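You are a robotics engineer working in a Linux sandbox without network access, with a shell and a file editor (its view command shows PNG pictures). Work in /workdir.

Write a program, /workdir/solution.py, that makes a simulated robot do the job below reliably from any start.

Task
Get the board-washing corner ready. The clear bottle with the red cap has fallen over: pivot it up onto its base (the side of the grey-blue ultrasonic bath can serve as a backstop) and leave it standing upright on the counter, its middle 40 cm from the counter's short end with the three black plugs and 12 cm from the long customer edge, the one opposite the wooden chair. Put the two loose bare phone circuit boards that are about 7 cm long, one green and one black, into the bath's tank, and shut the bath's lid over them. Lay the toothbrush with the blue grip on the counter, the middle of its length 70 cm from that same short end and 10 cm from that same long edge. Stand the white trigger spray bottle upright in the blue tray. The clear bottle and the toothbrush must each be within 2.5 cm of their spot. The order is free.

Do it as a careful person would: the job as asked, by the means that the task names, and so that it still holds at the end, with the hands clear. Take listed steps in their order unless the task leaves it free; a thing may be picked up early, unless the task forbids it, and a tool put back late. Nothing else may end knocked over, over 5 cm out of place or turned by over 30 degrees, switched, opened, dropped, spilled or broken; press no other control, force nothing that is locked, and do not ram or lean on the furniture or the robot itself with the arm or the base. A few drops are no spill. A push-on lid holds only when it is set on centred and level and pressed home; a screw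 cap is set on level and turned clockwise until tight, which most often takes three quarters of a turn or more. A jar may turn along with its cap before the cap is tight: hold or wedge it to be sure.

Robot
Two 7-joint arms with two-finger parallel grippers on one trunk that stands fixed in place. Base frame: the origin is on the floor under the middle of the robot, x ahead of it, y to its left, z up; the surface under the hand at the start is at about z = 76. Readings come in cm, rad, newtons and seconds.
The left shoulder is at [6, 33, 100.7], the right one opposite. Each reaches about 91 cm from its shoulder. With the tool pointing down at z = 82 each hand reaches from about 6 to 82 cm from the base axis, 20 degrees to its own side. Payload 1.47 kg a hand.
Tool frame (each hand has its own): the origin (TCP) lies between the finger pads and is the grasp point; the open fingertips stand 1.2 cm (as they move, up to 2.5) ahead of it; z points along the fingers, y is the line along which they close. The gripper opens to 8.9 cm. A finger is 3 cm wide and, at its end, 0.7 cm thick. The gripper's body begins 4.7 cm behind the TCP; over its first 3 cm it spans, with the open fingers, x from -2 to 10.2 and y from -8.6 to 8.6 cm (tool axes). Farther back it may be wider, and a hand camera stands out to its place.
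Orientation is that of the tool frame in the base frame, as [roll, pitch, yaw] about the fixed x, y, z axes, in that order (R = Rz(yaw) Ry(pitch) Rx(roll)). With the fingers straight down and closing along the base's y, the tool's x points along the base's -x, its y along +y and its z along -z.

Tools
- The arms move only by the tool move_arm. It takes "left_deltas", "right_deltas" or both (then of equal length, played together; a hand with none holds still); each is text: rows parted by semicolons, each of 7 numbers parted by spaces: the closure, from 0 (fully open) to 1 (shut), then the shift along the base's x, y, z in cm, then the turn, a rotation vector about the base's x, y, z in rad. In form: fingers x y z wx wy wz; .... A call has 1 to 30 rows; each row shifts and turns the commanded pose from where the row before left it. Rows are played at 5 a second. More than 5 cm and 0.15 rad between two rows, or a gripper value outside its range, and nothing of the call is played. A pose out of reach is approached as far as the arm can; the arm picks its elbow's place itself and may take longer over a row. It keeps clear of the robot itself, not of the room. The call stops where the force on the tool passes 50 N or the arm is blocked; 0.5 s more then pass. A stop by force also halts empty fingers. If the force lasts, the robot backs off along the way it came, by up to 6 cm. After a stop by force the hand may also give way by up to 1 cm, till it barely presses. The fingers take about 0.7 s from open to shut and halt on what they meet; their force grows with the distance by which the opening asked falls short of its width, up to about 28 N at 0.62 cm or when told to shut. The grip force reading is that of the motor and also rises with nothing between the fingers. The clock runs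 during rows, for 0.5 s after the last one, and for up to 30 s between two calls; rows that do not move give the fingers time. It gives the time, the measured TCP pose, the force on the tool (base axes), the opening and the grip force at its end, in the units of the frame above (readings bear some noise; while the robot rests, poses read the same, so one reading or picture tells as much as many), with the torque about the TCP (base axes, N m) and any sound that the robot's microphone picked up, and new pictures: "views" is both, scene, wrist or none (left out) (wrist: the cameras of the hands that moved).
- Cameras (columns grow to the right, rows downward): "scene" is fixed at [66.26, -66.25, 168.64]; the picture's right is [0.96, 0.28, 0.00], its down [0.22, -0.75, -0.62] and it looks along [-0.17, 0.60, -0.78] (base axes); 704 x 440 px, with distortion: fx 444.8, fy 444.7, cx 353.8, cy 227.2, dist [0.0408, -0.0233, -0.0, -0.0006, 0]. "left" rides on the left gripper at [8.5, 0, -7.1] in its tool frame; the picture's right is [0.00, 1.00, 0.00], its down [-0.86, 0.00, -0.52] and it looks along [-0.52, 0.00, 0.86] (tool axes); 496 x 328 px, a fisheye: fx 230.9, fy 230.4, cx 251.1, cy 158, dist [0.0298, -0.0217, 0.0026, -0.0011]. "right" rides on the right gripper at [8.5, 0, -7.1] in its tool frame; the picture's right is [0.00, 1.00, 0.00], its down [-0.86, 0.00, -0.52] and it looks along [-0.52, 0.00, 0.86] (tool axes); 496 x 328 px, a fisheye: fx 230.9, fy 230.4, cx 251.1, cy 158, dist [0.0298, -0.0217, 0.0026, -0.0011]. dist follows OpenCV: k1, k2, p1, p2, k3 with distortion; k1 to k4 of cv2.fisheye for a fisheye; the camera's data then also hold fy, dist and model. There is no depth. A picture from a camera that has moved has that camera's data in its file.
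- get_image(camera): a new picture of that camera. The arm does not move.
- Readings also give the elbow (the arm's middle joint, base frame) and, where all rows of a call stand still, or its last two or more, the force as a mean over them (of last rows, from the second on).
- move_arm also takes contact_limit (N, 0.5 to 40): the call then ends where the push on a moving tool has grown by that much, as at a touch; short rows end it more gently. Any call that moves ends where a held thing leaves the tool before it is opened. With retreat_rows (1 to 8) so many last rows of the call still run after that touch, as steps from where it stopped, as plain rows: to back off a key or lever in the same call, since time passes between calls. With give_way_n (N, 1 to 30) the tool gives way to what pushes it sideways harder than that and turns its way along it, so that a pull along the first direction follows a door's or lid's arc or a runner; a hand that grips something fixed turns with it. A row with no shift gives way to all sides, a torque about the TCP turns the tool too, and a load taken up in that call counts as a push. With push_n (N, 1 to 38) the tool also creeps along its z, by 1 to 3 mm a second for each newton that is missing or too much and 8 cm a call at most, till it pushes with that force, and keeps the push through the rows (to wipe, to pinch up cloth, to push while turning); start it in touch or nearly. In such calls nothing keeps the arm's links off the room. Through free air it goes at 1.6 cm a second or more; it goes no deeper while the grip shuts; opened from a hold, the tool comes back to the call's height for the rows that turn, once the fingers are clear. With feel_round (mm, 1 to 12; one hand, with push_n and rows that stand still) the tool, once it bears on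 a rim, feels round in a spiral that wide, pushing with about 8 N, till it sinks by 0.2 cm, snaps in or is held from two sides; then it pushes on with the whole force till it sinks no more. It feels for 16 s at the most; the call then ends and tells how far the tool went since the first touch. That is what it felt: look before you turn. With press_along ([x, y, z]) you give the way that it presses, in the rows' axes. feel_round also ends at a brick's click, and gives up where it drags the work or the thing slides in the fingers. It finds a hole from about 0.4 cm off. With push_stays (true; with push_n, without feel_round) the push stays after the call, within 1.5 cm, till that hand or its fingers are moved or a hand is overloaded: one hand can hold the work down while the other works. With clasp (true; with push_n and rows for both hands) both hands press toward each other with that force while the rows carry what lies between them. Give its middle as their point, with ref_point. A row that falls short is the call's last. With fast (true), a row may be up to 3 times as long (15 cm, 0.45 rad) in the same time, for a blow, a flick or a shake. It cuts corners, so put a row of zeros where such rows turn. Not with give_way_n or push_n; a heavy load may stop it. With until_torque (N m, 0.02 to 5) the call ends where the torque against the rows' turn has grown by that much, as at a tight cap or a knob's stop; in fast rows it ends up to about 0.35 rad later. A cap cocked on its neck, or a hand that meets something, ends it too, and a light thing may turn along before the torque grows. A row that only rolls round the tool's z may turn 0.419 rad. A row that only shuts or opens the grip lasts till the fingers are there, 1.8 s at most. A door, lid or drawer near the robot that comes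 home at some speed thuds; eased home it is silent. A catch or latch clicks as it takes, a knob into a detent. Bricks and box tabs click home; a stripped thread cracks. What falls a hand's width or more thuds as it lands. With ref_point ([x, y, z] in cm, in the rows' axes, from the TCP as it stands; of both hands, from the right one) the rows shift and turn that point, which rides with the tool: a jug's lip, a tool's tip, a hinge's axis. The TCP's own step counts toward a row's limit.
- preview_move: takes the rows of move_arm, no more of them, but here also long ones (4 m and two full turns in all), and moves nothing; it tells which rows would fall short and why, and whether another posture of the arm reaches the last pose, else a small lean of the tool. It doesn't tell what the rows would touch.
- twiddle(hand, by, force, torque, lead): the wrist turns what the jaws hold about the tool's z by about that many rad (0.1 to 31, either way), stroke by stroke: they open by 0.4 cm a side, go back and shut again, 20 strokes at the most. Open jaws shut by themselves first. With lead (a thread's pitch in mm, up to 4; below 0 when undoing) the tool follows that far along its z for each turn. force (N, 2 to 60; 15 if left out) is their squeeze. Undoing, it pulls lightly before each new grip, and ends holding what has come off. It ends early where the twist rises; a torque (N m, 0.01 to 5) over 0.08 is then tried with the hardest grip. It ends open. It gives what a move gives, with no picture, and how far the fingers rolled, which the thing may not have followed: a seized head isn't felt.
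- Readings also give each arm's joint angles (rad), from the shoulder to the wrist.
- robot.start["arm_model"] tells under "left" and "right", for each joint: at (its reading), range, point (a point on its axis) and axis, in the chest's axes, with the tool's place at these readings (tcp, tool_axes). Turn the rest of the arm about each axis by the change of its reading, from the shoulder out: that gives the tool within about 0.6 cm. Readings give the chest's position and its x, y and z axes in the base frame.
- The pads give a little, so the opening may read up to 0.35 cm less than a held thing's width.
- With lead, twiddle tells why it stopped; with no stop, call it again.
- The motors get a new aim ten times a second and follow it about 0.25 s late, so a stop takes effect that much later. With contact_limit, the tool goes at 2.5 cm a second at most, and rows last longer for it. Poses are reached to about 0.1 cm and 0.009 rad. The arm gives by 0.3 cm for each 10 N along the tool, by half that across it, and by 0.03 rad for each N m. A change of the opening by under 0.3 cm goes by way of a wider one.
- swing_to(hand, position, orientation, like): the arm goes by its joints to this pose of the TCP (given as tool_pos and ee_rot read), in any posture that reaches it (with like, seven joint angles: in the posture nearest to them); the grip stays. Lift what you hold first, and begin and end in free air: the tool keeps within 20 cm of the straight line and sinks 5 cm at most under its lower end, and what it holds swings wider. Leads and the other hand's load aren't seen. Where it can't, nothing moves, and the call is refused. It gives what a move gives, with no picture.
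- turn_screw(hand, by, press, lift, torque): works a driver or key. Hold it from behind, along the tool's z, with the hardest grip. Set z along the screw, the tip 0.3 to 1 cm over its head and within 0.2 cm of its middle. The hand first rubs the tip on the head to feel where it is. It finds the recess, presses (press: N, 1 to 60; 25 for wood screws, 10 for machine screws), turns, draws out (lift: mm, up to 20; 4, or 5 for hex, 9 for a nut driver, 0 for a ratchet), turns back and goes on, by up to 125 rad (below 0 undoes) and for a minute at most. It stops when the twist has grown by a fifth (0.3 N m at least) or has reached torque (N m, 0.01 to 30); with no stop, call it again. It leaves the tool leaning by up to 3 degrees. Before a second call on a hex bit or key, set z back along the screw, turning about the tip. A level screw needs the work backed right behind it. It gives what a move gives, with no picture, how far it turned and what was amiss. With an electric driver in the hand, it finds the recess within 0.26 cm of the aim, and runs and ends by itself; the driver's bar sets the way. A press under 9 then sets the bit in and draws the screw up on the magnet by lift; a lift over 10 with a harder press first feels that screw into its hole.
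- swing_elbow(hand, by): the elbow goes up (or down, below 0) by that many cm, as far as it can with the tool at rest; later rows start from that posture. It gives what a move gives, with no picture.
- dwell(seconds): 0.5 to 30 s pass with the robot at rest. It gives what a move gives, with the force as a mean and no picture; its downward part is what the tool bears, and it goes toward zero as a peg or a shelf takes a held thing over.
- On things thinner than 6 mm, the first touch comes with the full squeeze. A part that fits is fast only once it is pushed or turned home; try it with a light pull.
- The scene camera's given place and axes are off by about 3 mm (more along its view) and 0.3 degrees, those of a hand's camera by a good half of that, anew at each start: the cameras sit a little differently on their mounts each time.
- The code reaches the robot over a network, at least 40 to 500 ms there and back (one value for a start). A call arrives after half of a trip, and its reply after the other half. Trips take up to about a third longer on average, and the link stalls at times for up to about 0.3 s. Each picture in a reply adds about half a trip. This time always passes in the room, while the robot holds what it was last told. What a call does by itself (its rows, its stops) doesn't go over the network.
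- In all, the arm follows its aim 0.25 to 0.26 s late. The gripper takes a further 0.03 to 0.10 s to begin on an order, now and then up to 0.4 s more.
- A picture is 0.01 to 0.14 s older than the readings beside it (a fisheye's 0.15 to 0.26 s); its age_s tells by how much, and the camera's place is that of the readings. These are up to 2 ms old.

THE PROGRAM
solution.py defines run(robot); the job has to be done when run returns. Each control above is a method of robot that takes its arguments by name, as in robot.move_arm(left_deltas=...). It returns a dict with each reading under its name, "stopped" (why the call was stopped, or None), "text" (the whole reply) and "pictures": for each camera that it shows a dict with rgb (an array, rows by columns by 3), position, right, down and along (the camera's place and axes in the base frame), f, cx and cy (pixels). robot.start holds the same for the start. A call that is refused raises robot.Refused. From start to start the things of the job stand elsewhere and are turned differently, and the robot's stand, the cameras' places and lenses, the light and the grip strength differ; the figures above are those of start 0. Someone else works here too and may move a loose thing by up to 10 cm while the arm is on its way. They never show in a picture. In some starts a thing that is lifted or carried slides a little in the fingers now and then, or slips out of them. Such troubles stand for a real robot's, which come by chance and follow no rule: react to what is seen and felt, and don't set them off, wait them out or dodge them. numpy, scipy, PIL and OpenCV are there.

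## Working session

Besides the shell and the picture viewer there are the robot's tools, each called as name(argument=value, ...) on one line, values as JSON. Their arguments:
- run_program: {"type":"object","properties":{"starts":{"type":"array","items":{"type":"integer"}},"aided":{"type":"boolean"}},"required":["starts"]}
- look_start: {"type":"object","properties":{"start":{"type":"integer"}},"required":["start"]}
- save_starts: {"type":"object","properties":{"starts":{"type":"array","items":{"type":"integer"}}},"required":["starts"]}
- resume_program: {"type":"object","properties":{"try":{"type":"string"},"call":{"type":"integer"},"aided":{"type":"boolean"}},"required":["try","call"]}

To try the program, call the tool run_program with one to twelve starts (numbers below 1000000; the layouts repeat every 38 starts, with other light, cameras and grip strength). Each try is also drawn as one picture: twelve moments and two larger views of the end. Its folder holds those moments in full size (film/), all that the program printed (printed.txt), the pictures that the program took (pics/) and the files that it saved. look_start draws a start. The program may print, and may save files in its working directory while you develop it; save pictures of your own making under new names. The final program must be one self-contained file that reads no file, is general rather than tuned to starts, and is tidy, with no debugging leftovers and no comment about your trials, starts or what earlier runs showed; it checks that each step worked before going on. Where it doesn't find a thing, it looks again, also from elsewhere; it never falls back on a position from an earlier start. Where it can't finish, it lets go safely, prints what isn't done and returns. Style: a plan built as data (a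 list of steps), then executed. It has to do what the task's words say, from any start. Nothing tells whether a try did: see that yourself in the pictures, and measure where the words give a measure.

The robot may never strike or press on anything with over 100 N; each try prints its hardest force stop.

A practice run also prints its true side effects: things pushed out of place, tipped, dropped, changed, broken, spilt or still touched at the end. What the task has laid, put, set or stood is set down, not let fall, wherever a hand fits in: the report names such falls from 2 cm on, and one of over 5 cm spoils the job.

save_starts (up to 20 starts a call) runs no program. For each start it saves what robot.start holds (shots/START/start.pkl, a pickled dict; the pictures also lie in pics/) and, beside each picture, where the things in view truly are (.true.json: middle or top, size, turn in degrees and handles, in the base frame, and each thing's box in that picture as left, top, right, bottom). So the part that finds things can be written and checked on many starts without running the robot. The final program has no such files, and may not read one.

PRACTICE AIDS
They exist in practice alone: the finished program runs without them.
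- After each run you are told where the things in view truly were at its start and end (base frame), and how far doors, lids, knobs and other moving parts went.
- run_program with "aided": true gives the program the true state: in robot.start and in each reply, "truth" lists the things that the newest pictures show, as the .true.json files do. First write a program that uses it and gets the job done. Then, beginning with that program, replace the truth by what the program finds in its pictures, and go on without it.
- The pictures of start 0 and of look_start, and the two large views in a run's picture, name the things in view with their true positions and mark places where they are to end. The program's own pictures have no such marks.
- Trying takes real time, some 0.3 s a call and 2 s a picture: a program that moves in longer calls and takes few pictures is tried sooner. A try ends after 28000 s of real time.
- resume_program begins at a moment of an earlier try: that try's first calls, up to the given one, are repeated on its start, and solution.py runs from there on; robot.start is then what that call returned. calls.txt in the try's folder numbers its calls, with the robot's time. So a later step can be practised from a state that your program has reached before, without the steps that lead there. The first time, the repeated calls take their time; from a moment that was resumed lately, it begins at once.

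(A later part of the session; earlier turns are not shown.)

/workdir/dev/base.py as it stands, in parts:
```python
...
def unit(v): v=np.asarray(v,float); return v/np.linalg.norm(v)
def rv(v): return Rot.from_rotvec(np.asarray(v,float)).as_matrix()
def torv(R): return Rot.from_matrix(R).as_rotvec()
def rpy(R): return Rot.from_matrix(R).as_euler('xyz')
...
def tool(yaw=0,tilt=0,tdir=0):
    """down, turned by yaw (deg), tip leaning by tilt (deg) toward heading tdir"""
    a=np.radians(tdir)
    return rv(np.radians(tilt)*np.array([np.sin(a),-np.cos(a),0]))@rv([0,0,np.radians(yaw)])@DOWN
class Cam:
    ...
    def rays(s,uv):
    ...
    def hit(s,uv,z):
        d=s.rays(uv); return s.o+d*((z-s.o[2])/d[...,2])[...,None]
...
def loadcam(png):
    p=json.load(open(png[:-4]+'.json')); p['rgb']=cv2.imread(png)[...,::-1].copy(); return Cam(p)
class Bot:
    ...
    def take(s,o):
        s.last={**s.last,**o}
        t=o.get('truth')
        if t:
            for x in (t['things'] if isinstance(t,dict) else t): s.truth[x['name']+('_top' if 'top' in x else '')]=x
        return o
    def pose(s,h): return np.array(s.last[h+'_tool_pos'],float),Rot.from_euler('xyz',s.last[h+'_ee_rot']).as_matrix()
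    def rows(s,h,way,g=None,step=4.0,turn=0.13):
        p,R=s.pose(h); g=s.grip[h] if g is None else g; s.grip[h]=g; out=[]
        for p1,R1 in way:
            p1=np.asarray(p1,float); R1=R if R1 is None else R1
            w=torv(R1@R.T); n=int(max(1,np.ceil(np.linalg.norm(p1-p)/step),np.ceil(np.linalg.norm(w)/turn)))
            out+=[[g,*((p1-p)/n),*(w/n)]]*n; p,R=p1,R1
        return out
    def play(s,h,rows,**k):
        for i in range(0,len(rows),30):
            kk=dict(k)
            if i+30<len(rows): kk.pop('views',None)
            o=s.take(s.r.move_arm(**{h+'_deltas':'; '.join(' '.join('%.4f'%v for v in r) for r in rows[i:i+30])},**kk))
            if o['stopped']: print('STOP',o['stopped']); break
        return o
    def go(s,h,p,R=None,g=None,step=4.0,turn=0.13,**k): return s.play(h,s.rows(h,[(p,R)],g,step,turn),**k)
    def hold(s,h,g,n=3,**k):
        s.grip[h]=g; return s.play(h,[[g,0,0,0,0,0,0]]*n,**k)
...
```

View /workdir/v/a.png

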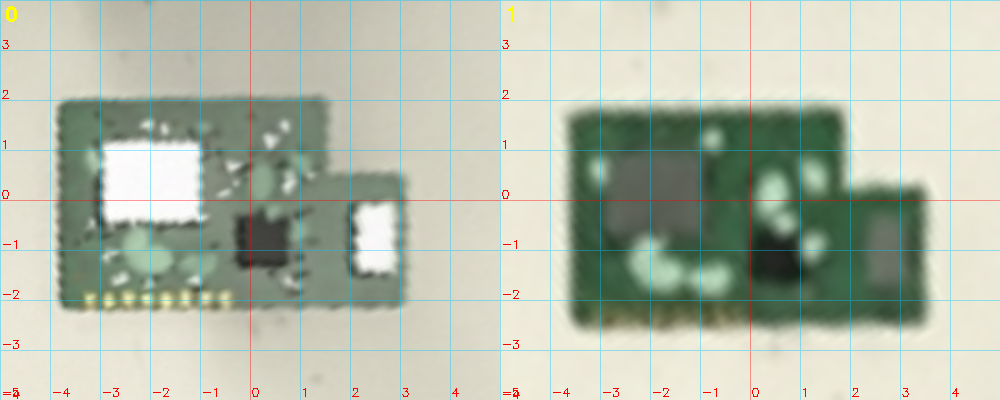

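run_program(starts=[0], aided=true)

```text
start 0: the program ran to its end; ended at 136 s after 74 calls; force stops 0; side effects: none; picture: runs/006_start0/film.png
truly, at the start (base frame, cm): bath fluid bottle middle [52.3, 18.2, 79.4], turned 92.0 degrees; customer side top [47.5, -28.0, 76.0], turned 90.0 degrees; corroded green phone board middle [44.3, 39.2, 76.1], turned -21.0 degrees; ultrasonic tank top [68.5, 20.0, 81.3], turned 90.0 degrees; bath lid middle [62.2, 20.0, 91.7], turned to 100.0 degrees (shut 0.0, open 100.0); board brush middle [72.5, -15.0, 76.8], turned 82.0 degrees; alcohol spray middle [43.5, -43.8, 89.5], turned 55.0 degrees; blue parts tray top [57.0, -12.0, 76.3], turned 90.0 degrees; lid middle [43.1, 18.2, 78.9], turned 92.0 degrees; blue parts tray middle [57.0, -12.0, 76.8], turned 90.0 degrees; alcohol spray trigger middle [41.4, -46.8, 98.5], turned to -0.0 degrees (shut 0.0, open 20.0); black phone battery middle [66.0, -12.5, 76.3], turned 86.0 degrees; blue phone battery middle [66.5, -2.5, 76.3], turned 104.0 degrees; bath start key middle [71.1, 9.3, 83.1], slid to -0.0 (shut 0.0, open 0.2)
truly, at the end (base frame, cm): bath fluid bottle middle [57.1, 13.2, 85.9], turned 64.0 degrees; customer side top [47.5, -28.0, 76.0], turned 90.0 degrees; corroded green phone board middle [68.4, 19.8, 81.5], turned 90.0 degrees; ultrasonic tank top [68.5, 20.0, 81.3], turned 90.0 degrees; corroded black phone board middle [57.5, 20.0, 76.1], turned -14.0 degrees; bath lid middle [67.2, 20.0, 90.2], turned to 44.3 degrees (shut 0.0, open 100.0); board brush middle [72.5, -15.0, 76.8], turned 82.0 degrees; alcohol spray middle [43.5, -43.8, 89.5], turned 55.0 degrees; blue parts tray top [57.0, -12.0, 76.3], turned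 90.0 degrees; lid middle [57.1, 13.2, 95.0], turned 64.0 degrees; bath start key middle [71.1, 9.3, 83.1], slid to -0.0 (shut 0.0, open 0.2); ultrasonic bath middle [68.5, 17.2, 80.9], turned 90.0 degrees; alcohol spray trigger middle [41.4, -46.8, 98.5], turned to -0.0 degrees (shut 0.0, open 20.0); blue phone battery middle [66.5, -2.5, 76.3], turned 104.0 degrees; battery charger middle [78.6, 3.5, 77.2], turned 90.0 degrees; blue parts tray middle [57.0, -12.0, 76.8], turned 90.0 degrees
truly, parts that move: bath lid turns from 0 (shut) to 100 (open) degrees: 100 at the start, 44.3 to 100 on the way, 44.3 at the end; alcohol spray trigger turns from 0 (shut) to 20 (open) degrees: -0 at the start, -0 to -0 on the way, -0 at the end; bath start key slides from 0 (shut) to 2 (open) mm: -0 at the start, -0 to -0 on the way, -0 at the end; warmer key slides from 0 (shut) to 2 (open) mm: -0 at the start, -0 to -0 on the way, -0 at the end
topped in row 14 (left hand): the force on the tool changed by as much as was asked; the commanded pose now lies on the row's line, as far along as the tool got
 touch [40.19, 13.25, 87.9] F [1.2, -0.1, -0.1] T [0.05, 0.01, 0.0] w 3.44 27.9 []
    fluid bottle ([48.6, 13.2, 83.2], 77.0, 63, None)
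    lid ([40.5, 13.3, 87.4], 77.0, 63, None)
45 [42.01, 13.24, 93.13] F [0.6, 0.1, -2.3] T [0.01, 0.22, 0.02] w 3.44 28.1 []
STOP stopped in row 11 (left hand): the force on the tool changed by as much as was asked; the commanded pose now lies on the row's line, as far along as the tool got
 touch [41.97, 13.22, 91.69] F [0.4, -0.3, -1.8] T [-0.02, 0.22, 0.02] w 3.44 27.9 []
    fluid bottle ([48.8, 13.2, 84.9], 72.0, 47, None)
    lid ([42.1, 13.2, 91.1], 72.0, 47, None)
60 [46.46, 13.13, 95.54] F [0.2, -0.5, -1.7] T [-0.02, 0.15, 0.0] w 3.44 28.3 []
STOP stopped in row 11 (left hand): the force on the tool changed by as much as was asked; the commanded pose now lies on the row's line, as far along as the tool got
 touch [46.62, 13.21, 94.11] F [-0.4, 0.5, -1.5] T [0.01, 0.17, 0.03] w 3.44 27.7 []
    fluid bottle ([51.5, 13.2, 85.8], 68.0, 32, None)
    lid ([46.6, 13.2, 93.5], 68.0, 32, None)
70 [49.72, 13.19, 96.35] F [-0.1, -0.6, -2.7] T [-0.05, 0.13, -0.02] w 3.44 27.5 []
STOP stopped in row 11 (left hand): the force on the tool changed by as much as was asked; the commanded pose now lies on the row's line, as far along as the tool got
 touch [50.05, 13.21, 95.12] F [-0.2, 0.3, -3.3] T [0.0, 0.13, 0.0] w 3.44 28.0 []
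    fluid bottle ([53.4, 13.2, 86.1], 66.0, 22, None)
    lid ([49.9, 13.2, 94.6], 66.0, 22, None)
80 [53.41, 13.13, 96.8] F [0.1, -0.3, -1.9] T [-0.01, 0.1, 0.05] w 3.44 27.5 []
STOP stopped in row 9 (left hand): the force on the tool changed by as much as was asked; the commanded pose now lies on the row's line, as far along as the tool got
 touch [53.36, 13.25, 95.65] F [-0.3, 0.6, -1.4] T [-0.01, 0.04, 0.04] w 3.44 27.9 []
    fluid bottle ([55.1, 13.2, 86.2], 65.0, 12, None)
    lid ([53.1, 13.3, 95.1], 65.0, 12, None)
90 [55.87, 13.13, 96.23] F [-0.1, -0.4, -2.5] T [-0.01, 0.0, 0.0] w 3.44 27.7 []
STOP stopped in row 5 (left hand): the force on the tool changed by as much as was asked; the commanded pose now lies on the row's line, as far along as the tool got
 touch [56.02, 13.25, 95.71] F [1.0, 0.2, -3.0] T [0.02, 0.03, -0.02] w 3.44 28.4 []
    fluid bottle ([56.4, 13.2, 86.1], 64.0, 4, None)
    lid ([55.7, 13.2, 95.2], 64.0, 4, None)
```

```bash
cd /workdir; grep -v "^STOP" runs/006_start0/printed.txt | head -50 | cut -c1-140
```

```text
swing t 5.4 [44.3, 39.21, 99.93] [-3.14, 0.002, 0.0] F [0.6, -0.7, -0.3] T [0.01, -0.04, -0.02] w 8.86 0.1 q [-0.079, -0.293, -0.073, 2.246,
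press [44.19, 39.21, 78.74] F [-0.5, 0.6, 0.2] T [-0.01, 0.0, -0.02] w 0.02 22.3 []
press [44.24, 39.17, 78.73] F [0.0, 0.2, 2.1] T [-0.01, -0.01, 0.06] w 0.02 21.8 []
drag [47.27, 35.18, 78.71] F [-1.2, 0.3, 5.1] T [-0.02, 0.02, -0.02] w 0.02 22.4 []
     phone board ([46.2, 36.9, 76.1], -11.0, 0, None)
     phone board ([46.2, 37.0, 76.1], -11.0, 0, None)
touch [46.19, 36.53, 77.4] F [1.5, -0.9, 0.7] T [-0.01, 0.0, 0.0] w 8.47 0.5 []
grip [46.22, 36.53, 77.85] F [-0.1, 1.6, 4.0] T [-0.02, 0.15, -0.01] w 7.2 26.0 []
lift [46.08, 36.52, 80.21] F [-0.6, -1.1, 0.5] T [-0.02, 0.02, 0.0] w 7.2 26.8 []
     phone board ([46.1, 37.0, 78.5], -11.0, 0, None)
over [69.34, 20.01, 99.89] F [0.6, -0.2, 0.4] T [-0.02, -0.02, -0.02] w 7.2 27.0 []
     phone board ([68.9, 20.0, 98.2], 90.0, 0, None)
in [68.91, 19.81, 83.24] F [-0.1, -0.1, 0.4] T [0.04, 0.0, 0.0] w 7.2 26.4 []
     phone board ([68.5, 19.8, 81.6], 90.0, 0, None)
    bath lid ([62.2, 20.0, 91.7], None, None, 100.0)
open [68.89, 19.79, 83.22] F [0.0, 0.2, 0.4] T [0.01, 0.0, 0.01] w 8.01 0.1 []
     phone board ([68.4, 19.8, 81.5], 90.0, 0, None)
     phone board ([68.4, 19.8, 81.5], 90.0, 0, None)
    bath lid ([62.2, 20.0, 91.7], None, None, 100.0)
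60.5 [60.62, 20.08, 97.77] F [0.0, -0.4, 3.0] T [0.02, 0.01, 0.0] w 0.0 21.7 []
    bath lid ([63.1, 20.0, 91.8], None, None, 91.2)
61.5 [61.58, 20.09, 97.98] F [-2.2, 2.0, 10.3] T [0.05, 0.03, -0.01] w 0.0 21.9 []
    bath lid ([63.7, 20.0, 91.8], None, None, 85.1)
62.5 [62.75, 20.1, 98.07] F [-1.0, 2.9, 15.6] T [0.03, 0.0, 0.02] w 0.0 22.0 []
    bath lid ([64.4, 20.0, 91.7], None, None, 77.8)
63.5 [63.66, 20.08, 98.07] F [1.7, 4.5, 21.1] T [0.12, -0.08, 0.06] w 0.0 21.7 []
    bath lid ([64.9, 20.0, 91.6], None, None, 72.1)
65 [64.43, 19.72, 94.93] F [-0.5, 0.5, 0.0] T [0.04, 0.0, 0.0] w 0.0 22.3 []
    bath lid ([66.9, 20.0, 90.5], None, None, 48.8)
66.5 [66.5, 19.93, 96.72] F [0.1, 0.0, 0.0] T [0.0, 0.0, -0.01] w 0.0 23.0 []
    bath lid ([67.2, 20.0, 90.2], None, None, 44.3)
air [43.13, 18.23, 82.58] F [0.2, -0.5, -2.0] T [0.0, 0.32, -0.02] w 3.44 28.2 []
    fluid bottle ([52.7, 18.2, 81.8], 88.0, 87, None)
10 [36.7, 13.23, 83.73] F [0.4, -1.2, -2.3] T [0.0, 0.3, 0.01] w 3.44 27.8 []
 touch [36.66, 13.17, 81.76] F [0.0, 0.0, -1.5] T [-0.02, 0.0, 0.01] w 3.44 27.7 []
    fluid bottle ([46.2, 13.1, 80.3], 87.0, 83, None)
    lid ([37.1, 13.2, 81.4], 87.0, 83, None)
20 [38.1, 13.14, 86.65] F [0.4, -0.3, -2.5] T [0.01, 0.3, 0.03] w 3.44 27.7 []
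 touch [38.18, 13.17, 85.11] F [-0.7, -1.1, -0.2] T [0.01, 0.08, -0.01] w 3.44 27.7 []
    fluid bottle ([47.3, 13.1, 81.9], 82.0, 73, None)
    lid ([38.5, 13.2, 84.6], 82.0, 73, None)
30 [39.99, 13.27, 89.53] F [0.3, -0.3, -1.9] T [0.01, 0.3, 0.03] w 3.44 27.7 []
 touch [40.19, 13.25, 87.9] F [1.2, -0.1, -0.1] T [0.05, 0.01, 0.0] w 3.44 27.9 []
    fluid bottle ([48.6, 13.2, 83.2], 77.0, 63, None)
    lid ([40.5, 13.3, 87.4], 77.0, 63, None)
45 [42.01, 13.24, 93.13] F [0.6, 0.1, -2.3] T [0.01, 0.22, 0.02] w 3.44 28.1 []
 touch [41.97, 13.22, 91.69] F [0.4, -0.3, -1.8] T [-0.02, 0.22, 0.02] w 3.44 27.9 []
    fluid bottle ([48.8, 13.2, 84.9], 72.0, 47, None)
    lid ([42.1, 13.2, 91.1], 72.0, 47, None)
60 [46.46, 13.13, 95.54] F [0.2, -0.5, -1.7] T [-0.02, 0.15, 0.0] w 3.44 28.3 []
```

```bash
cd /workdir
cat > solution.py <<'E'
import sys,os
sys.path.insert(0,'/workdir/dev')
from base import *
def tip(w): return np.interp(w,[0,1.8,3.6,4.9,6.2,7.6,8.9],[2.45,2.53,2.44,2.3,2.08,1.71,1.24])
def run(robot):
    b=Bot(robot); T=b.truth; Z=np.array([0,0,1.])
    def sw(h,p,R,like=None):
        k={} if like is None else {'like':like}
        b.take(robot.swing_to(hand=h,position=[float(v) for v in p],orientation=[float(v) for v in rpy(R)],**k))
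    def say(h,tag):
        L=b.last; print(tag,L[h+'_tool_pos'],'F',L[h+'_wrist_force'],'T',L[h+'_torque'],'w',L[h+'_grip_width'],L['text'].split('\n')[20:] and [l[:90] for l in L['text'].split('\n') if not l.startswith(('left','right','time','chest','stopped in','truth','{','['))])
    def show(*n):
        for k in n:
            t=T.get(k); print('   ',k[-12:],t and (t['centre'],t.get('yaw'),t.get('tilt'),t.get('now')))
    # brush
    h='right'; t=T['board brush']; a=np.radians(t['yaw']); u=np.array([np.cos(a),np.sin(a),0]); C=np.array(t['centre'])*[1,1,0]-2.5*u+[0,0,76]
    R=tool(t['yaw']+90,26,t['yaw']-90); z=R[:,2]
    sw(h,[60,-15,110],R,[0.3,0.2,0,1.4,0,1.5,-1.5]); b.say(h); b.hold(h,.64); P=C+[0,0,1.3]-2.45*z
    b.go(h,P-8*z,views='wrist'); b.go(h,P-z); b.go(h,P-[0,0,1],step=.3,contact_limit=3); b.say(h,'touch')
    p,_=b.pose(h); b.play(h,[[.7,0,0,-.1,0,0,0],[.8,0,0,-.15,0,0,0],[.9,0,0,0,0,0,0],[1,0,0,0,0,0,0],[1,0,0,0,0,0,0]]); b.grip[h]=1; say(h,'grip')
    b.go(h,p+[0,0,4],step=1,views='both'); say(h,'lift'); show('board brush')
    b.go(h,p+[-27,-3,4],views='both'); b.go(h,p+[-27,-3,-1],step=.4,contact_limit=3); say(h,'down'); b.hold(h,.7); b.go(h,p+[-27,-3,12],views='both'); show('board brush')
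    b.go(h,[35,-30,118])
    h='left'; G='corroded green phone board'
    # pivot
    cap=np.array(T['lid']['centre']); mid=np.array(T['bath fluid bottle']['centre']); ax=unit((cap-mid)*[1,1,0]); side=np.cross([0,0,1],ax)
    al=np.radians(35); z=-ax*np.cos(al)-Z*np.sin(al); y=side; x=np.cross(y,z)
    if x[2]<0: x,y=-x,-y
    R=np.array([x,y,z]).T
    sw(h,cap-8*z+[0,0,12],R,[0.1,-0.2,0,2.2,0,.5,0.1]); b.hold(h,.35); b.go(h,cap-8*z,R); P=cap-0.5*z
    b.go(h,P,R,step=1,contact_limit=8); b.hold(h,1,5)
    def at(th,back):
        th=np.radians(th); Q=rv(-side*th); O=cap-18.25*ax; O[2]=76.8; O=O+ax*(back-0.8*th)
        return O+Q@(18.25*ax+2.45*Z-0.5*z),Q@R
    b.play(h,b.rows(h,[at(4,0),at(8,3),at(12,8)],step=1)); b.hold(h,1,3,views='scene'); say(h,'back'); show('bath fluid bottle','lid')
    for t0 in (12,38,64):
        p,R0=b.pose(h); d=p-at(t0,8)[0]; way=[(at(t,8)[0]+d,at(t,8)[1]) for t in np.linspace(t0,t0+26,14)[1:]]
        b.play(h,b.rows(h,way),push_n=1.5,press_along=[0,0,-1],views='scene'); say(h,t0+26); print(b.pose(h)[0]-at(t0+26,8)[0]); show('bath fluid bottle','lid')
    p,_=b.pose(h); b.go(h,p+[0,0,1]); b.go(h,[57,17,p[2]+1]); b.go(h,[57,17,p[2]-1],step=.3,contact_limit=3); b.hold(h,.4); b.go(h,b.pose(h)[0]+[0,0,10],views='both'); show('bath fluid bottle')
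    # drag
    t=T[G]; C=np.array(t['centre']); R=tool(90,35,0); z=R[:,2]; P=C-2.45*z+[0,0,.45]
    b.go(h,[58,32,106],tool(135)); b.go(h,P-12*z+[0,0,3],R,g=1,views='wrist'); b.go(h,P+[0,0,1]); b.go(h,P-[0,0,1],step=.3,contact_limit=4); say(h,'press')
    p,_=b.pose(h); b.play(h,[[1,0,0,0,0,0,0]]*3+b.rows(h,[(p+[-10,3,0],None)],step=.7),push_n=6,press_along=[0,0,-1],views='both'); say(h,'drag'); show(G)
    b.go(h,b.pose(h)[0]+[0,0,20])
    # lid
    H=np.array(T['bath lid']['pivot']); R=tool(180,30,0); b.go(h,[60,25,106],R,g=0.05)
    def lid(deg,gap=0):
        a=np.radians(deg); r=np.array([np.cos(a),0,np.sin(a)]); n=np.array([-np.sin(a),0,np.cos(a)])
        mid=H+r*7.5+n*(0.3+gap+1.4*abs(n@R[:,0])); return mid-R[:,2]*tip(8.45),R
    b.go(h,*lid(100,4),views='wrist'); b.go(h,*lid(100,.5))
    for d0,d1 in ((100,80),(80,60),(60,40),(40,30),(30,20),(20,10),(10,5)):
        b.play(h,b.rows(h,[lid(d) for d in np.linspace(d0,d1,6)[1:]]),contact_limit=12); b.hold(h,.05,3,views='scene'); say(h,d1); show('bath lid')
    b.go(h,lid(0)[0]-[0,0,1],step=.2,contact_limit=6,views='scene'); say(h,'home'); print(lid(0)[0]); show('bath lid')
    b.go(h,b.pose(h)[0]+[-3,0,12],views='both'); show('bath lid')
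E
```

```text
(no output)
```

run_program(starts=[10], aided=true)

```text
start 10: the program ran to its end; ended at 101 s after 54 calls; force stops 0; side effects: none; picture: runs/007_start10/film.png
truly, at the start (base frame, cm): bath fluid bottle middle [62.8, 24.9, 79.2], turned 90.0 degrees; customer side top [57.5, -23.0, 76.0], turned 90.0 degrees; corroded green phone board middle [67.6, 32.6, 76.1], turned 83.0 degrees; ultrasonic tank top [78.5, 25.0, 81.3], turned 90.0 degrees; corroded black phone board middle [61.7, 48.1, 76.1], turned 7.0 degrees; bath lid middle [72.2, 25.0, 91.7], turned to 100.0 degrees (shut 0.0, open 100.0); board brush middle [82.5, -10.0, 76.8], turned 82.0 degrees; alcohol spray middle [50.5, -61.0, 89.5], turned -122.0 degrees; blue parts tray top [66.7, -5.2, 76.3], turned -78.0 degrees; lid middle [53.6, 24.9, 79.1], turned 90.0 degrees
truly, at the end (base frame, cm): bath fluid bottle middle [58.4, 19.9, 79.3], turned 90.0 degrees; customer side top [57.5, -23.0, 76.0], turned 90.0 degrees; corroded green phone board middle [67.6, 32.6, 76.1], turned 83.0 degrees; corroded black phone board middle [61.7, 48.1, 76.1], turned 7.0 degrees; bath lid middle [76.1, 25.0, 91.1], turned to 59.7 degrees (shut 0.0, open 100.0); board brush middle [83.3, -9.5, 76.8], turned 83.0 degrees; alcohol spray middle [50.5, -61.0, 89.5], turned -122.0 degrees; blue parts tray top [66.7, -5.2, 76.3], turned -78.0 degrees; ultrasonic bath middle [78.5, 22.3, 80.9], turned 90.0 degrees; bath start key middle [81.1, 14.3, 83.1], slid to -0.0 (shut 0.0, open 0.2); battery charger cord middle [87.7, 34.9, 77.2]; ultrasonic bath plug middle [77.0, 50.9, 87.5], turned 0.0 degrees; ultrasonic bath cord middle [77.4, 43.7, 78.0]; battery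 charger plug middle [87.5, 50.9, 87.5], turned 0.0 degrees; battery charger middle [88.6, 8.5, 77.2], turned 90.0 degrees; lid middle [49.2, 19.9, 79.3], turned 90.0 degrees
truly, parts that move: bath lid turns from 0 (shut) to 100 (open) degrees: 100 at the start, 59.7 to 100 on the way, 59.7 at the end; tweezer leg turns from 0 (shut) to 3 (open) degrees: -0 at the start, -0 to -0 on the way, -0 at the end; alcohol spray trigger turns from 0 (shut) to 20 (open) degrees: -0 at the start, -0 to -0 on the way, -0 at the end; bath start key slides from 0 (shut) to 2 (open) mm: -0 at the start, -0 to -0 on the way, -0 at the end
ong as the tool got
down [54.0, -15.25, 78.86] F [-0.6, 0.3, 0.9] T [0.02, 0.01, -0.01] w 0.0 []
    board brush ([83.3, -9.5, 76.8], 83.0, 11, None)
back [46.2, 24.88, 83.52] F [-1.0, 0.2, -0.9] T [-0.04, 0.04, -0.01] w 3.45 []
    fluid bottle ([55.5, 24.7, 81.4], 93.0, 77, None)
    lid ([46.6, 24.9, 83.5], 93.0, 77, None)
38 [51.29, 24.71, 88.23] F [-1.2, 1.0, 3.0] T [-0.02, -0.29, 0.01] w 3.39 []
[-0.0715686  -0.19       -2.21460065]
    fluid bottle ([59.6, 24.5, 83.5], 96.0, 61, None)
    lid ([51.6, 24.7, 88.0], 96.0, 60, None)
64 [57.91, 24.74, 92.01] F [-1.9, -0.5, 4.2] T [0.0, -0.26, -0.04] w 3.37 []
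[-1.11359779 -0.16       -2.76084482]
    fluid bottle ([64.4, 24.7, 85.1], 98.0, 44, None)
    lid ([58.1, 24.7, 91.7], 98.0, 43, None)
90 [57.91, 24.75, 92.01] F [-2.6, -0.9, 4.7] T [-0.06, -0.27, -0.05] w 3.37 []
[-9.93342528 -0.15       -3.44957602]
    fluid bottle ([64.4, 24.7, 85.1], 98.0, 44, None)
    lid ([58.1, 24.8, 91.7], 98.0, 43, None)
STOP stopped in row 13 (left hand): the force on the tool changed by as much as was asked; the commanded pose now lies on the row's line, as far along as the tool got
    fluid bottle ([58.4, 19.9, 79.3], 90.0, 90, None)
press [60.57, 29.57, 88.15] F [0.0, -0.6, 0.1] T [0.01, -0.02, 0.0] w 0.01 []
drag [50.55, 32.55, 83.69] F [0.6, -0.7, 1.5] T [0.0, 0.01, 0.0] w 0.01 []
     phone board ([67.6, 32.6, 76.1], 83.0, 0, None)
80 [72.52, 24.95, 95.0] F [-0.2, 0.1, -0.4] T [0.0, 0.02, -0.03] w 8.42 []
    bath lid ([74.1, 25.0, 91.8], None, None, 80.5)
60 [73.45, 25.13, 94.85] F [1.1, 0.0, 0.2] T [0.0, -0.02, 0.0] w 8.42 []
    bath lid ([74.7, 25.0, 91.6], None, None, 74.1)
40 [73.45, 25.13, 94.8] F [-0.6, -0.2, -0.2] T [0.05, 0.05, -0.01] w 8.42 []
    bath lid ([74.8, 25.0, 91.6], None, None, 74.0)
30 [73.51, 25.11, 94.77] F [0.6, 0.7, -0.6] T [0.01, 0.02, 0.01] w 8.4 []
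    bath lid ([74.8, 25.0, 91.6], None, None, 73.5)
20 [73.5, 25.09, 94.68] F [-0.1, -0.6, -0.2] T [0.0, 0.02, 0.02] w 8.4 []
    bath lid ([74.8, 25.0, 91.6], None, None, 73.4)
10 [73.57, 25.17, 94.41] F [0.0, 0.0, -1.1] T [-0.03, 0.01, 0.01] w 8.4 []
    bath lid ([74.9, 25.0, 91.6], None, None, 72.2)
5 [73.65, 25.13, 94.3] F [0.4, 0.3, 0.5] T [0.01, 0.0, 0.0] w 8.4 []
    bath lid ([75.0, 25.0, 91.6], None, None, 71.7)
home [74.48, 25.43, 92.45] F [-1.0, 0.3, 0.1] T [0.01, -0.01, -0.02] w 8.4 []
[80.09865385 25.         88.31476717]
    bath lid ([76.1, 25.0, 91.1], None, None, 59.7)
    bath lid ([76.1, 25.0, 91.1], None, None, 59.7)
```

```bash
cd /workdir; head -9 runs/007_start10/printed.txt | cut -c1-200; grep -c STOP runs/007_start10/printed.txt
```

```text
 t 4.0 [59.99, -14.94, 109.98] [3.138, -0.454, -0.138] F [-0.7, 0.2, -1.3] T [-0.05, 0.01, -0.01] w 8.87 0.1 q [-1.297, -0.417, 1.468, 1.799, 0.297, 0.963, 0.272]
STOP stopped in row 5 (right hand): the force on the tool changed by as much as was asked; the commanded pose now lies on the row's line, as far along as the tool got
touch t 11.2 [81.07, -12.14, 79.33] [3.138, -0.454, -0.138] F [0.2, -0.4, 0.0] T [0.0, 0.0, -0.01] w 3.16 0.1 q [-2.412, -1.229, 2.346, 1.037, 0.728, 0.714, 0.192]
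grip [80.98, -12.29, 79.03] F [-0.6, -0.1, 1.3] T [-0.05, -0.04, -0.01] w 0.0 []
lift [81.02, -12.07, 83.31] F [-0.5, 0.1, 0.5] T [0.01, 0.03, -0.03] w 0.0 []
    board brush ([83.3, -9.5, 76.8], 83.0, 11, None)
STOP stopped in row 14 (right hand): the force on the tool changed by as much as was asked; the commanded pose now lies on the row's line, as far along as the tool got
down [54.0, -15.25, 78.86] F [-0.6, 0.3, 0.9] T [0.02, 0.01, -0.01] w 0.0 []
    board brush ([83.3, -9.5, 76.8], 83.0, 11, None)
3
```

View /workdir/runs/007_start10/film.png

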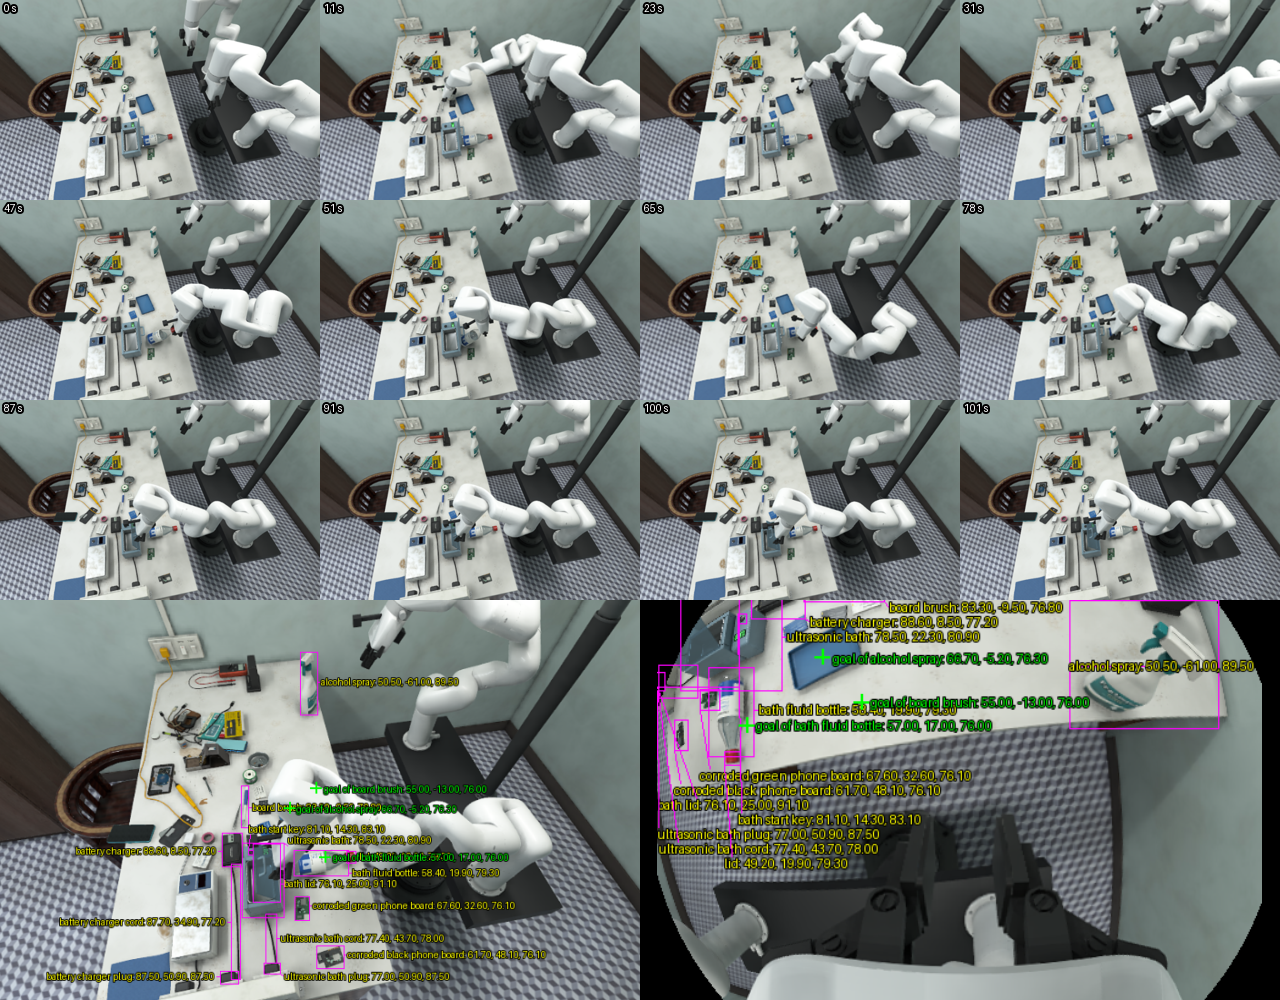

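```bash
cd /workdir
cat > dev/kin.py <<'E'
import numpy as np
from scipy.spatial.transform import Rotation as Rot
class Arm:
    def __init__(s,m,chest):
        s.q0=np.array(m['at']); s.lo,s.hi=np.array(m['range']).T; s.pt=np.array(m['point'])+chest; s.ax=np.array(m['axis']); s.ax/=np.linalg.norm(s.ax,axis=1)[:,None]
        s.tcp=np.array(m['tcp'])+chest; s.R0=np.array(m['tool_axes']).T
        s.K=np.array([np.cross(np.eye(3),a) for a in s.ax]); s.K2=s.K@s.K
    def fk(s,q):
        d=q-s.q0; n=len(q); E=np.eye(3)+np.sin(d)[...,None,None]*s.K+(1-np.cos(d))[...,None,None]*s.K2
        R=np.broadcast_to(np.eye(3),(n,3,3)); t=np.zeros((n,3)); P=np.empty((n,7,3)); A=np.empty((n,7,3))
        for j in range(7):
            P[:,j]=R@s.pt[j]+t; A[:,j]=R@s.ax[j]; R=R@E[:,j]; t=P[:,j]-R@s.pt[j]
        return R@s.tcp+t,R@s.R0,P,A
    def ik(s,p,R,q,n=20,pull=0,ref=None):
        q=q.copy()
        for i in range(n):
            p1,R1,P,A=s.fk(q); e=np.concatenate([(p-p1)/30,Rot.from_matrix(R@R1.transpose(0,2,1)).as_rotvec()],1)
            J=np.concatenate([np.cross(A,p1[:,None]-P)/30,A],2).transpose(0,2,1)
            Jp=J.transpose(0,2,1)@np.linalg.inv(J@J.transpose(0,2,1)+1e-3*np.eye(6))
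            dq=(Jp@e[...,None])[...,0]
            q=np.clip(q+dq/np.maximum(1,np.abs(dq).max(1,keepdims=True)/.4),s.lo,s.hi)
        return q
E
python3 - <<'E'
import sys,re,ast; sys.path.insert(0,'dev')
from base import *; from kin import *
np.set_printoptions(precision=2,suppress=True,linewidth=200)
st=pickle.load(open('shots/0/start.pkl','rb'))
A={h:Arm(st['arm_model'][h],np.array(st['chest position'])) for h in('left','right')}
prev=None;h='right'
for l in open('runs/005_start0/printed.txt'):
    m=re.match(r'(\S*) ?t ([\d.]+) (\[.*?\]) (\[.*?\]).* q (\[.*\])',l)
    if not m: continue
    p,r,q=[np.array(ast.literal_eval(m[i])) for i in (3,4,5)]; R=Rot.from_euler('xyz',r).as_matrix()
    if float(m[2])>30: h='left'
    a=A[h]; f=a.fk(q[None])
    if prev and m[1]!='swing':
        qq=prev[2][None]
        for t in np.linspace(0,1,11)[1:]: qq=a.ik((prev[0]+(p-prev[0])*t)[None],(rv(torv(R@prev[1].T)*t)@prev[1])[None],qq,4)
        print(m[1],'fkerr',np.linalg.norm(f[0][0]-p).round(2),q,qq[0]-q,'elbow',f[2][0,3],a.fk(qq)[2][0,3])
    prev=p,R,q
E
```

```text
grip fkerr 0.06 [-1.78 -0.93  1.06  2.13  0.77  1.58  1.23] [-0. -0. -0. -0.  0.  0. -0.] elbow [ 15.06 -12.6  120.4 ] [ 15.09 -12.57 120.35]
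lift fkerr 0.05 [-1.78 -0.89  1.01  2.05  0.72  1.64  1.25] [-0.01 -0.01  0.   -0.    0.01  0.01 -0.01] elbow [ 14.81 -13.4  121.31] [ 14.98 -13.28 121.12]
carry fkerr 0.06 [-1.8  -0.91  1.46  1.41  0.93  1.76  1.41] [ 0.  0.  0.  0. -0. -0.  0.] elbow [ 16.19 -11.9  119.07] [ 16.18 -11.95 119.13]
down fkerr 0.08 [-1.77 -0.94  1.48  1.48  0.95  1.7   1.4 ] [-0. -0. -0.  0.  0.  0. -0.] elbow [ 15.73 -11.03 118.28] [ 15.74 -10.95 118.17]
 fkerr 0.04 [ 0.04 -0.39  0.56  2.92 -2.12  0.33  2.69] [-0.74 -0.75  0.82  0.18  1.29 -0.93 -0.86] elbow [ -1.02  30.47 129.53] [-10.64  12.24 114.07]
grip fkerr 0.05 [-0.01  0.03  0.51  2.75 -2.39  0.58  2.8 ] [-0.01  0.    0.01 -0.   -0.    0.    0.  ] elbow [ 11.51  30.5  129.86] [ 11.54  30.52 129.86]
10 fkerr 0.02 [-0.09 -0.09  0.44  2.67 -2.07  0.21  2.37] [-0.01 -0.    0.01 -0.   -0.   -0.    0.  ] elbow [  8.2   30.96 130.33] [  8.17  30.94 130.33]
20 fkerr 0.06 [ 0.11 -0.3   0.25  2.85 -0.88  0.14  1.21] [ 0.01  0.   -0.01 -0.   -0.01  0.    0.01] elbow [  2.1   32.15 130.21] [  2.11  32.22 130.21]
30 fkerr 0.09 [ 0.51 -0.43 -0.05  2.81 -0.37  0.49  0.76] [ 0.  0. -0.  0. -0. -0.  0.] elbow [ -0.43  36.91 129.51] [ -0.38  36.92 129.52]
45 fkerr 0.03 [ 0.61 -0.31 -0.18  2.51 -0.13  0.87  0.52] [ 0.01 -0.   -0.    0.   -0.   -0.    0.  ] elbow [  3.15  36.12 130.18] [  3.15  36.18 130.17]
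60 fkerr 0.09 [ 0.6  -0.01 -0.27  2.08  0.06  1.23  0.3 ] [ 0.01 -0.   -0.01  0.   -0.   -0.    0.  ] elbow [ 10.74  31.46 130.06] [ 10.7   31.5  130.07]
75 fkerr 0.03 [ 0.5   0.38 -0.29  1.57  0.19  1.65  0.18] [ 0.01 -0.   -0.01  0.    0.   -0.   -0.  ] elbow [ 20.37  26.91 126.07] [ 20.33  26.87 126.08]
90 fkerr 0.04 [ 0.29  0.95 -0.22  0.68  0.31  2.21  0.19] [ 0.   -0.   -0.01  0.01  0.   -0.   -0.  ] elbow [ 32.05  26.35 113.51] [ 31.99  26.31 113.62]
lift fkerr 0.07 [ 0.27  1.   -0.2   0.53  0.32  2.31  0.23] [ 0.   -0.01 -0.01  0.02 -0.   -0.01 -0.01] elbow [ 32.81  26.76 112.08] [ 32.68  26.7  112.34]
down fkerr 0.08 [ 0.43  0.87 -0.27  0.85  0.38  2.13  0.27] [-0.02 -0.01  0.06  0.01 -0.03 -0.01  0.02] elbow [ 29.91  23.67 115.81] [ 29.95  24.02 115.97]
```

```bash
cd /workdir; python3 - <<'E'
import sys; sys.path.insert(0,'dev')
from base import *; from kin import *
np.set_printoptions(precision=1,suppress=True,linewidth=200)
c=loadcam('shots/0/pics/000_scene.png')
def h(u,v,z): return c.hit(np.array([[u,v]])/2.5-0.3,z)[0]
def aty(u,v,y): d=c.rays(np.array([[u,v]])/2.5-0.3)[0]; return c.o+d*(y-c.o[1])/d[1]
print('socket foot',h(1108,335,76),h(1372,385,76)); y=h(1108,335,76)[1]
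print('top',aty(1128,226,y),aty(1415,270,y),aty(1135,202,y+3))
print('plug',aty(1162,285,44.5),aty(1162,262,44.5))
print('counter',h(910,279,76),h(1557,392,76),h(1635,1090,76))
print('warmer foot',h(1260,580,76),h(1370,607,76)); print('warmer top',aty(1283,510,17.5),aty(1385,520,17.5), h(1290,388,84),h(1388,400,84))
print('charger',h(1163,685,76),h(1232,695,76),h(1240,590,78.4))
print('plate',h(85,857,74),h(385,948,74),h(600,250,74),'mast',h(400,490,74),'base',h(360,780,74))
print('stand',h(1140,1060,76),h(1290,1080,76))
c=loadcam('shots/20/pics/000_scene.png')
def h(u,v,z): return c.hit(np.array([[u,v]],float),z)[0]-[5,0,0]
print('far end',h(232,19,76),'meter',h(160,88,76),'books',h(175,140,77),h(190,185,77),'stand',h(165,215,76),h(130,190,80), 'mast',h(620,180,120))
st=pickle.load(open('shots/0/start.pkl','rb')); a=Arm(st['arm_model']['right'],np.array(st['chest position']))
for q4 in (0,.2,.4,.6,.8,1,2,2.6,2.85,3):
    f=a.fk(np.array([[0,0,0,q4,0,1,0.]])); print(q4,np.linalg.norm(f[2][0,4]-f[2][0,0]).round(1),end='; ')
for hh in('left','right'):
    a=Arm(st['arm_model'][hh],np.array(st['chest position'])); f=a.fk(np.array([[0.3,0.2,0,1.6,0,1.35,0.]])); print(hh,f[0],f[1][0,:,0],f[2][0])
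E
```

```text
socket foot [62.4 49.1 76. ] [94.7 48.5 76. ]
top [62.2 49.1 92. ] [93.9 49.1 92.2] [62.4 52.1 93.2]
plug [67.5 44.5 88.1] [66.9 44.5 91.1]
counter [35.1 53.2 76. ] [115.9  53.2  76. ] [115.2 -28.5  76. ]
warmer foot [84.1 14.1 76. ] [95.1 13.6 76. ]
warmer top [84.2 17.5 83.4] [93.6 17.5 84.9] [83.6 35.6 84. ] [94.  36.6 84. ]
charger [76.  -1.8 76. ] [82.5 -1.1 76. ] [81.8 10.2 78.4]
plate [-13.9 -45.1  74. ] [ 16.  -45.2  74. ] [-8.9 49.8 74. ] mast [-11.2   1.8  74. ] base [  5.1 -31.9  74. ]
stand [ 78.6 -37.1  76. ] [ 89.9 -35.3  76. ]
far end [  32.3 -107.2   76. ] meter [ 64.6 -85.   76. ] books [ 67.9 -61.   77. ] [ 69.8 -43.8  77. ] stand [ 78.3 -38.8  76. ] [ 82.9 -46.9  80. ] mast [ 19.8  25.3 120. ]
0 63.6; 0.2 64.6; 0.4 64.9; 0.6 64.6; 0.8 63.6; 1 62.0; 2 45.4; 2.6 29.8; 2.85 22.6; 3 18.1; left [[ 57.1  17.2 103.4]] [ 1.  -0.3 -0. ] [[  6.   33.  100.7]
 [  6.   33.  100.7]
 [ 11.6  31.3 129.4]
 [ 16.5  29.8 128.4]
 [ 50.   19.4 128.1]
 [ 50.   19.4 128.1]
 [ 57.2  17.1 118.4]]
right [[ 57.1 -17.2 103.4]] [ 1.   0.3 -0. ] [[  6.  -33.  100.7]
 [  6.  -33.  100.7]
 [ 11.6 -31.3 129.4]
 [ 16.5 -29.8 128.4]
 [ 50.  -19.4 128.1]
 [ 50.  -19.4 128.1]
 [ 57.2 -17.2 118.4]]
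```

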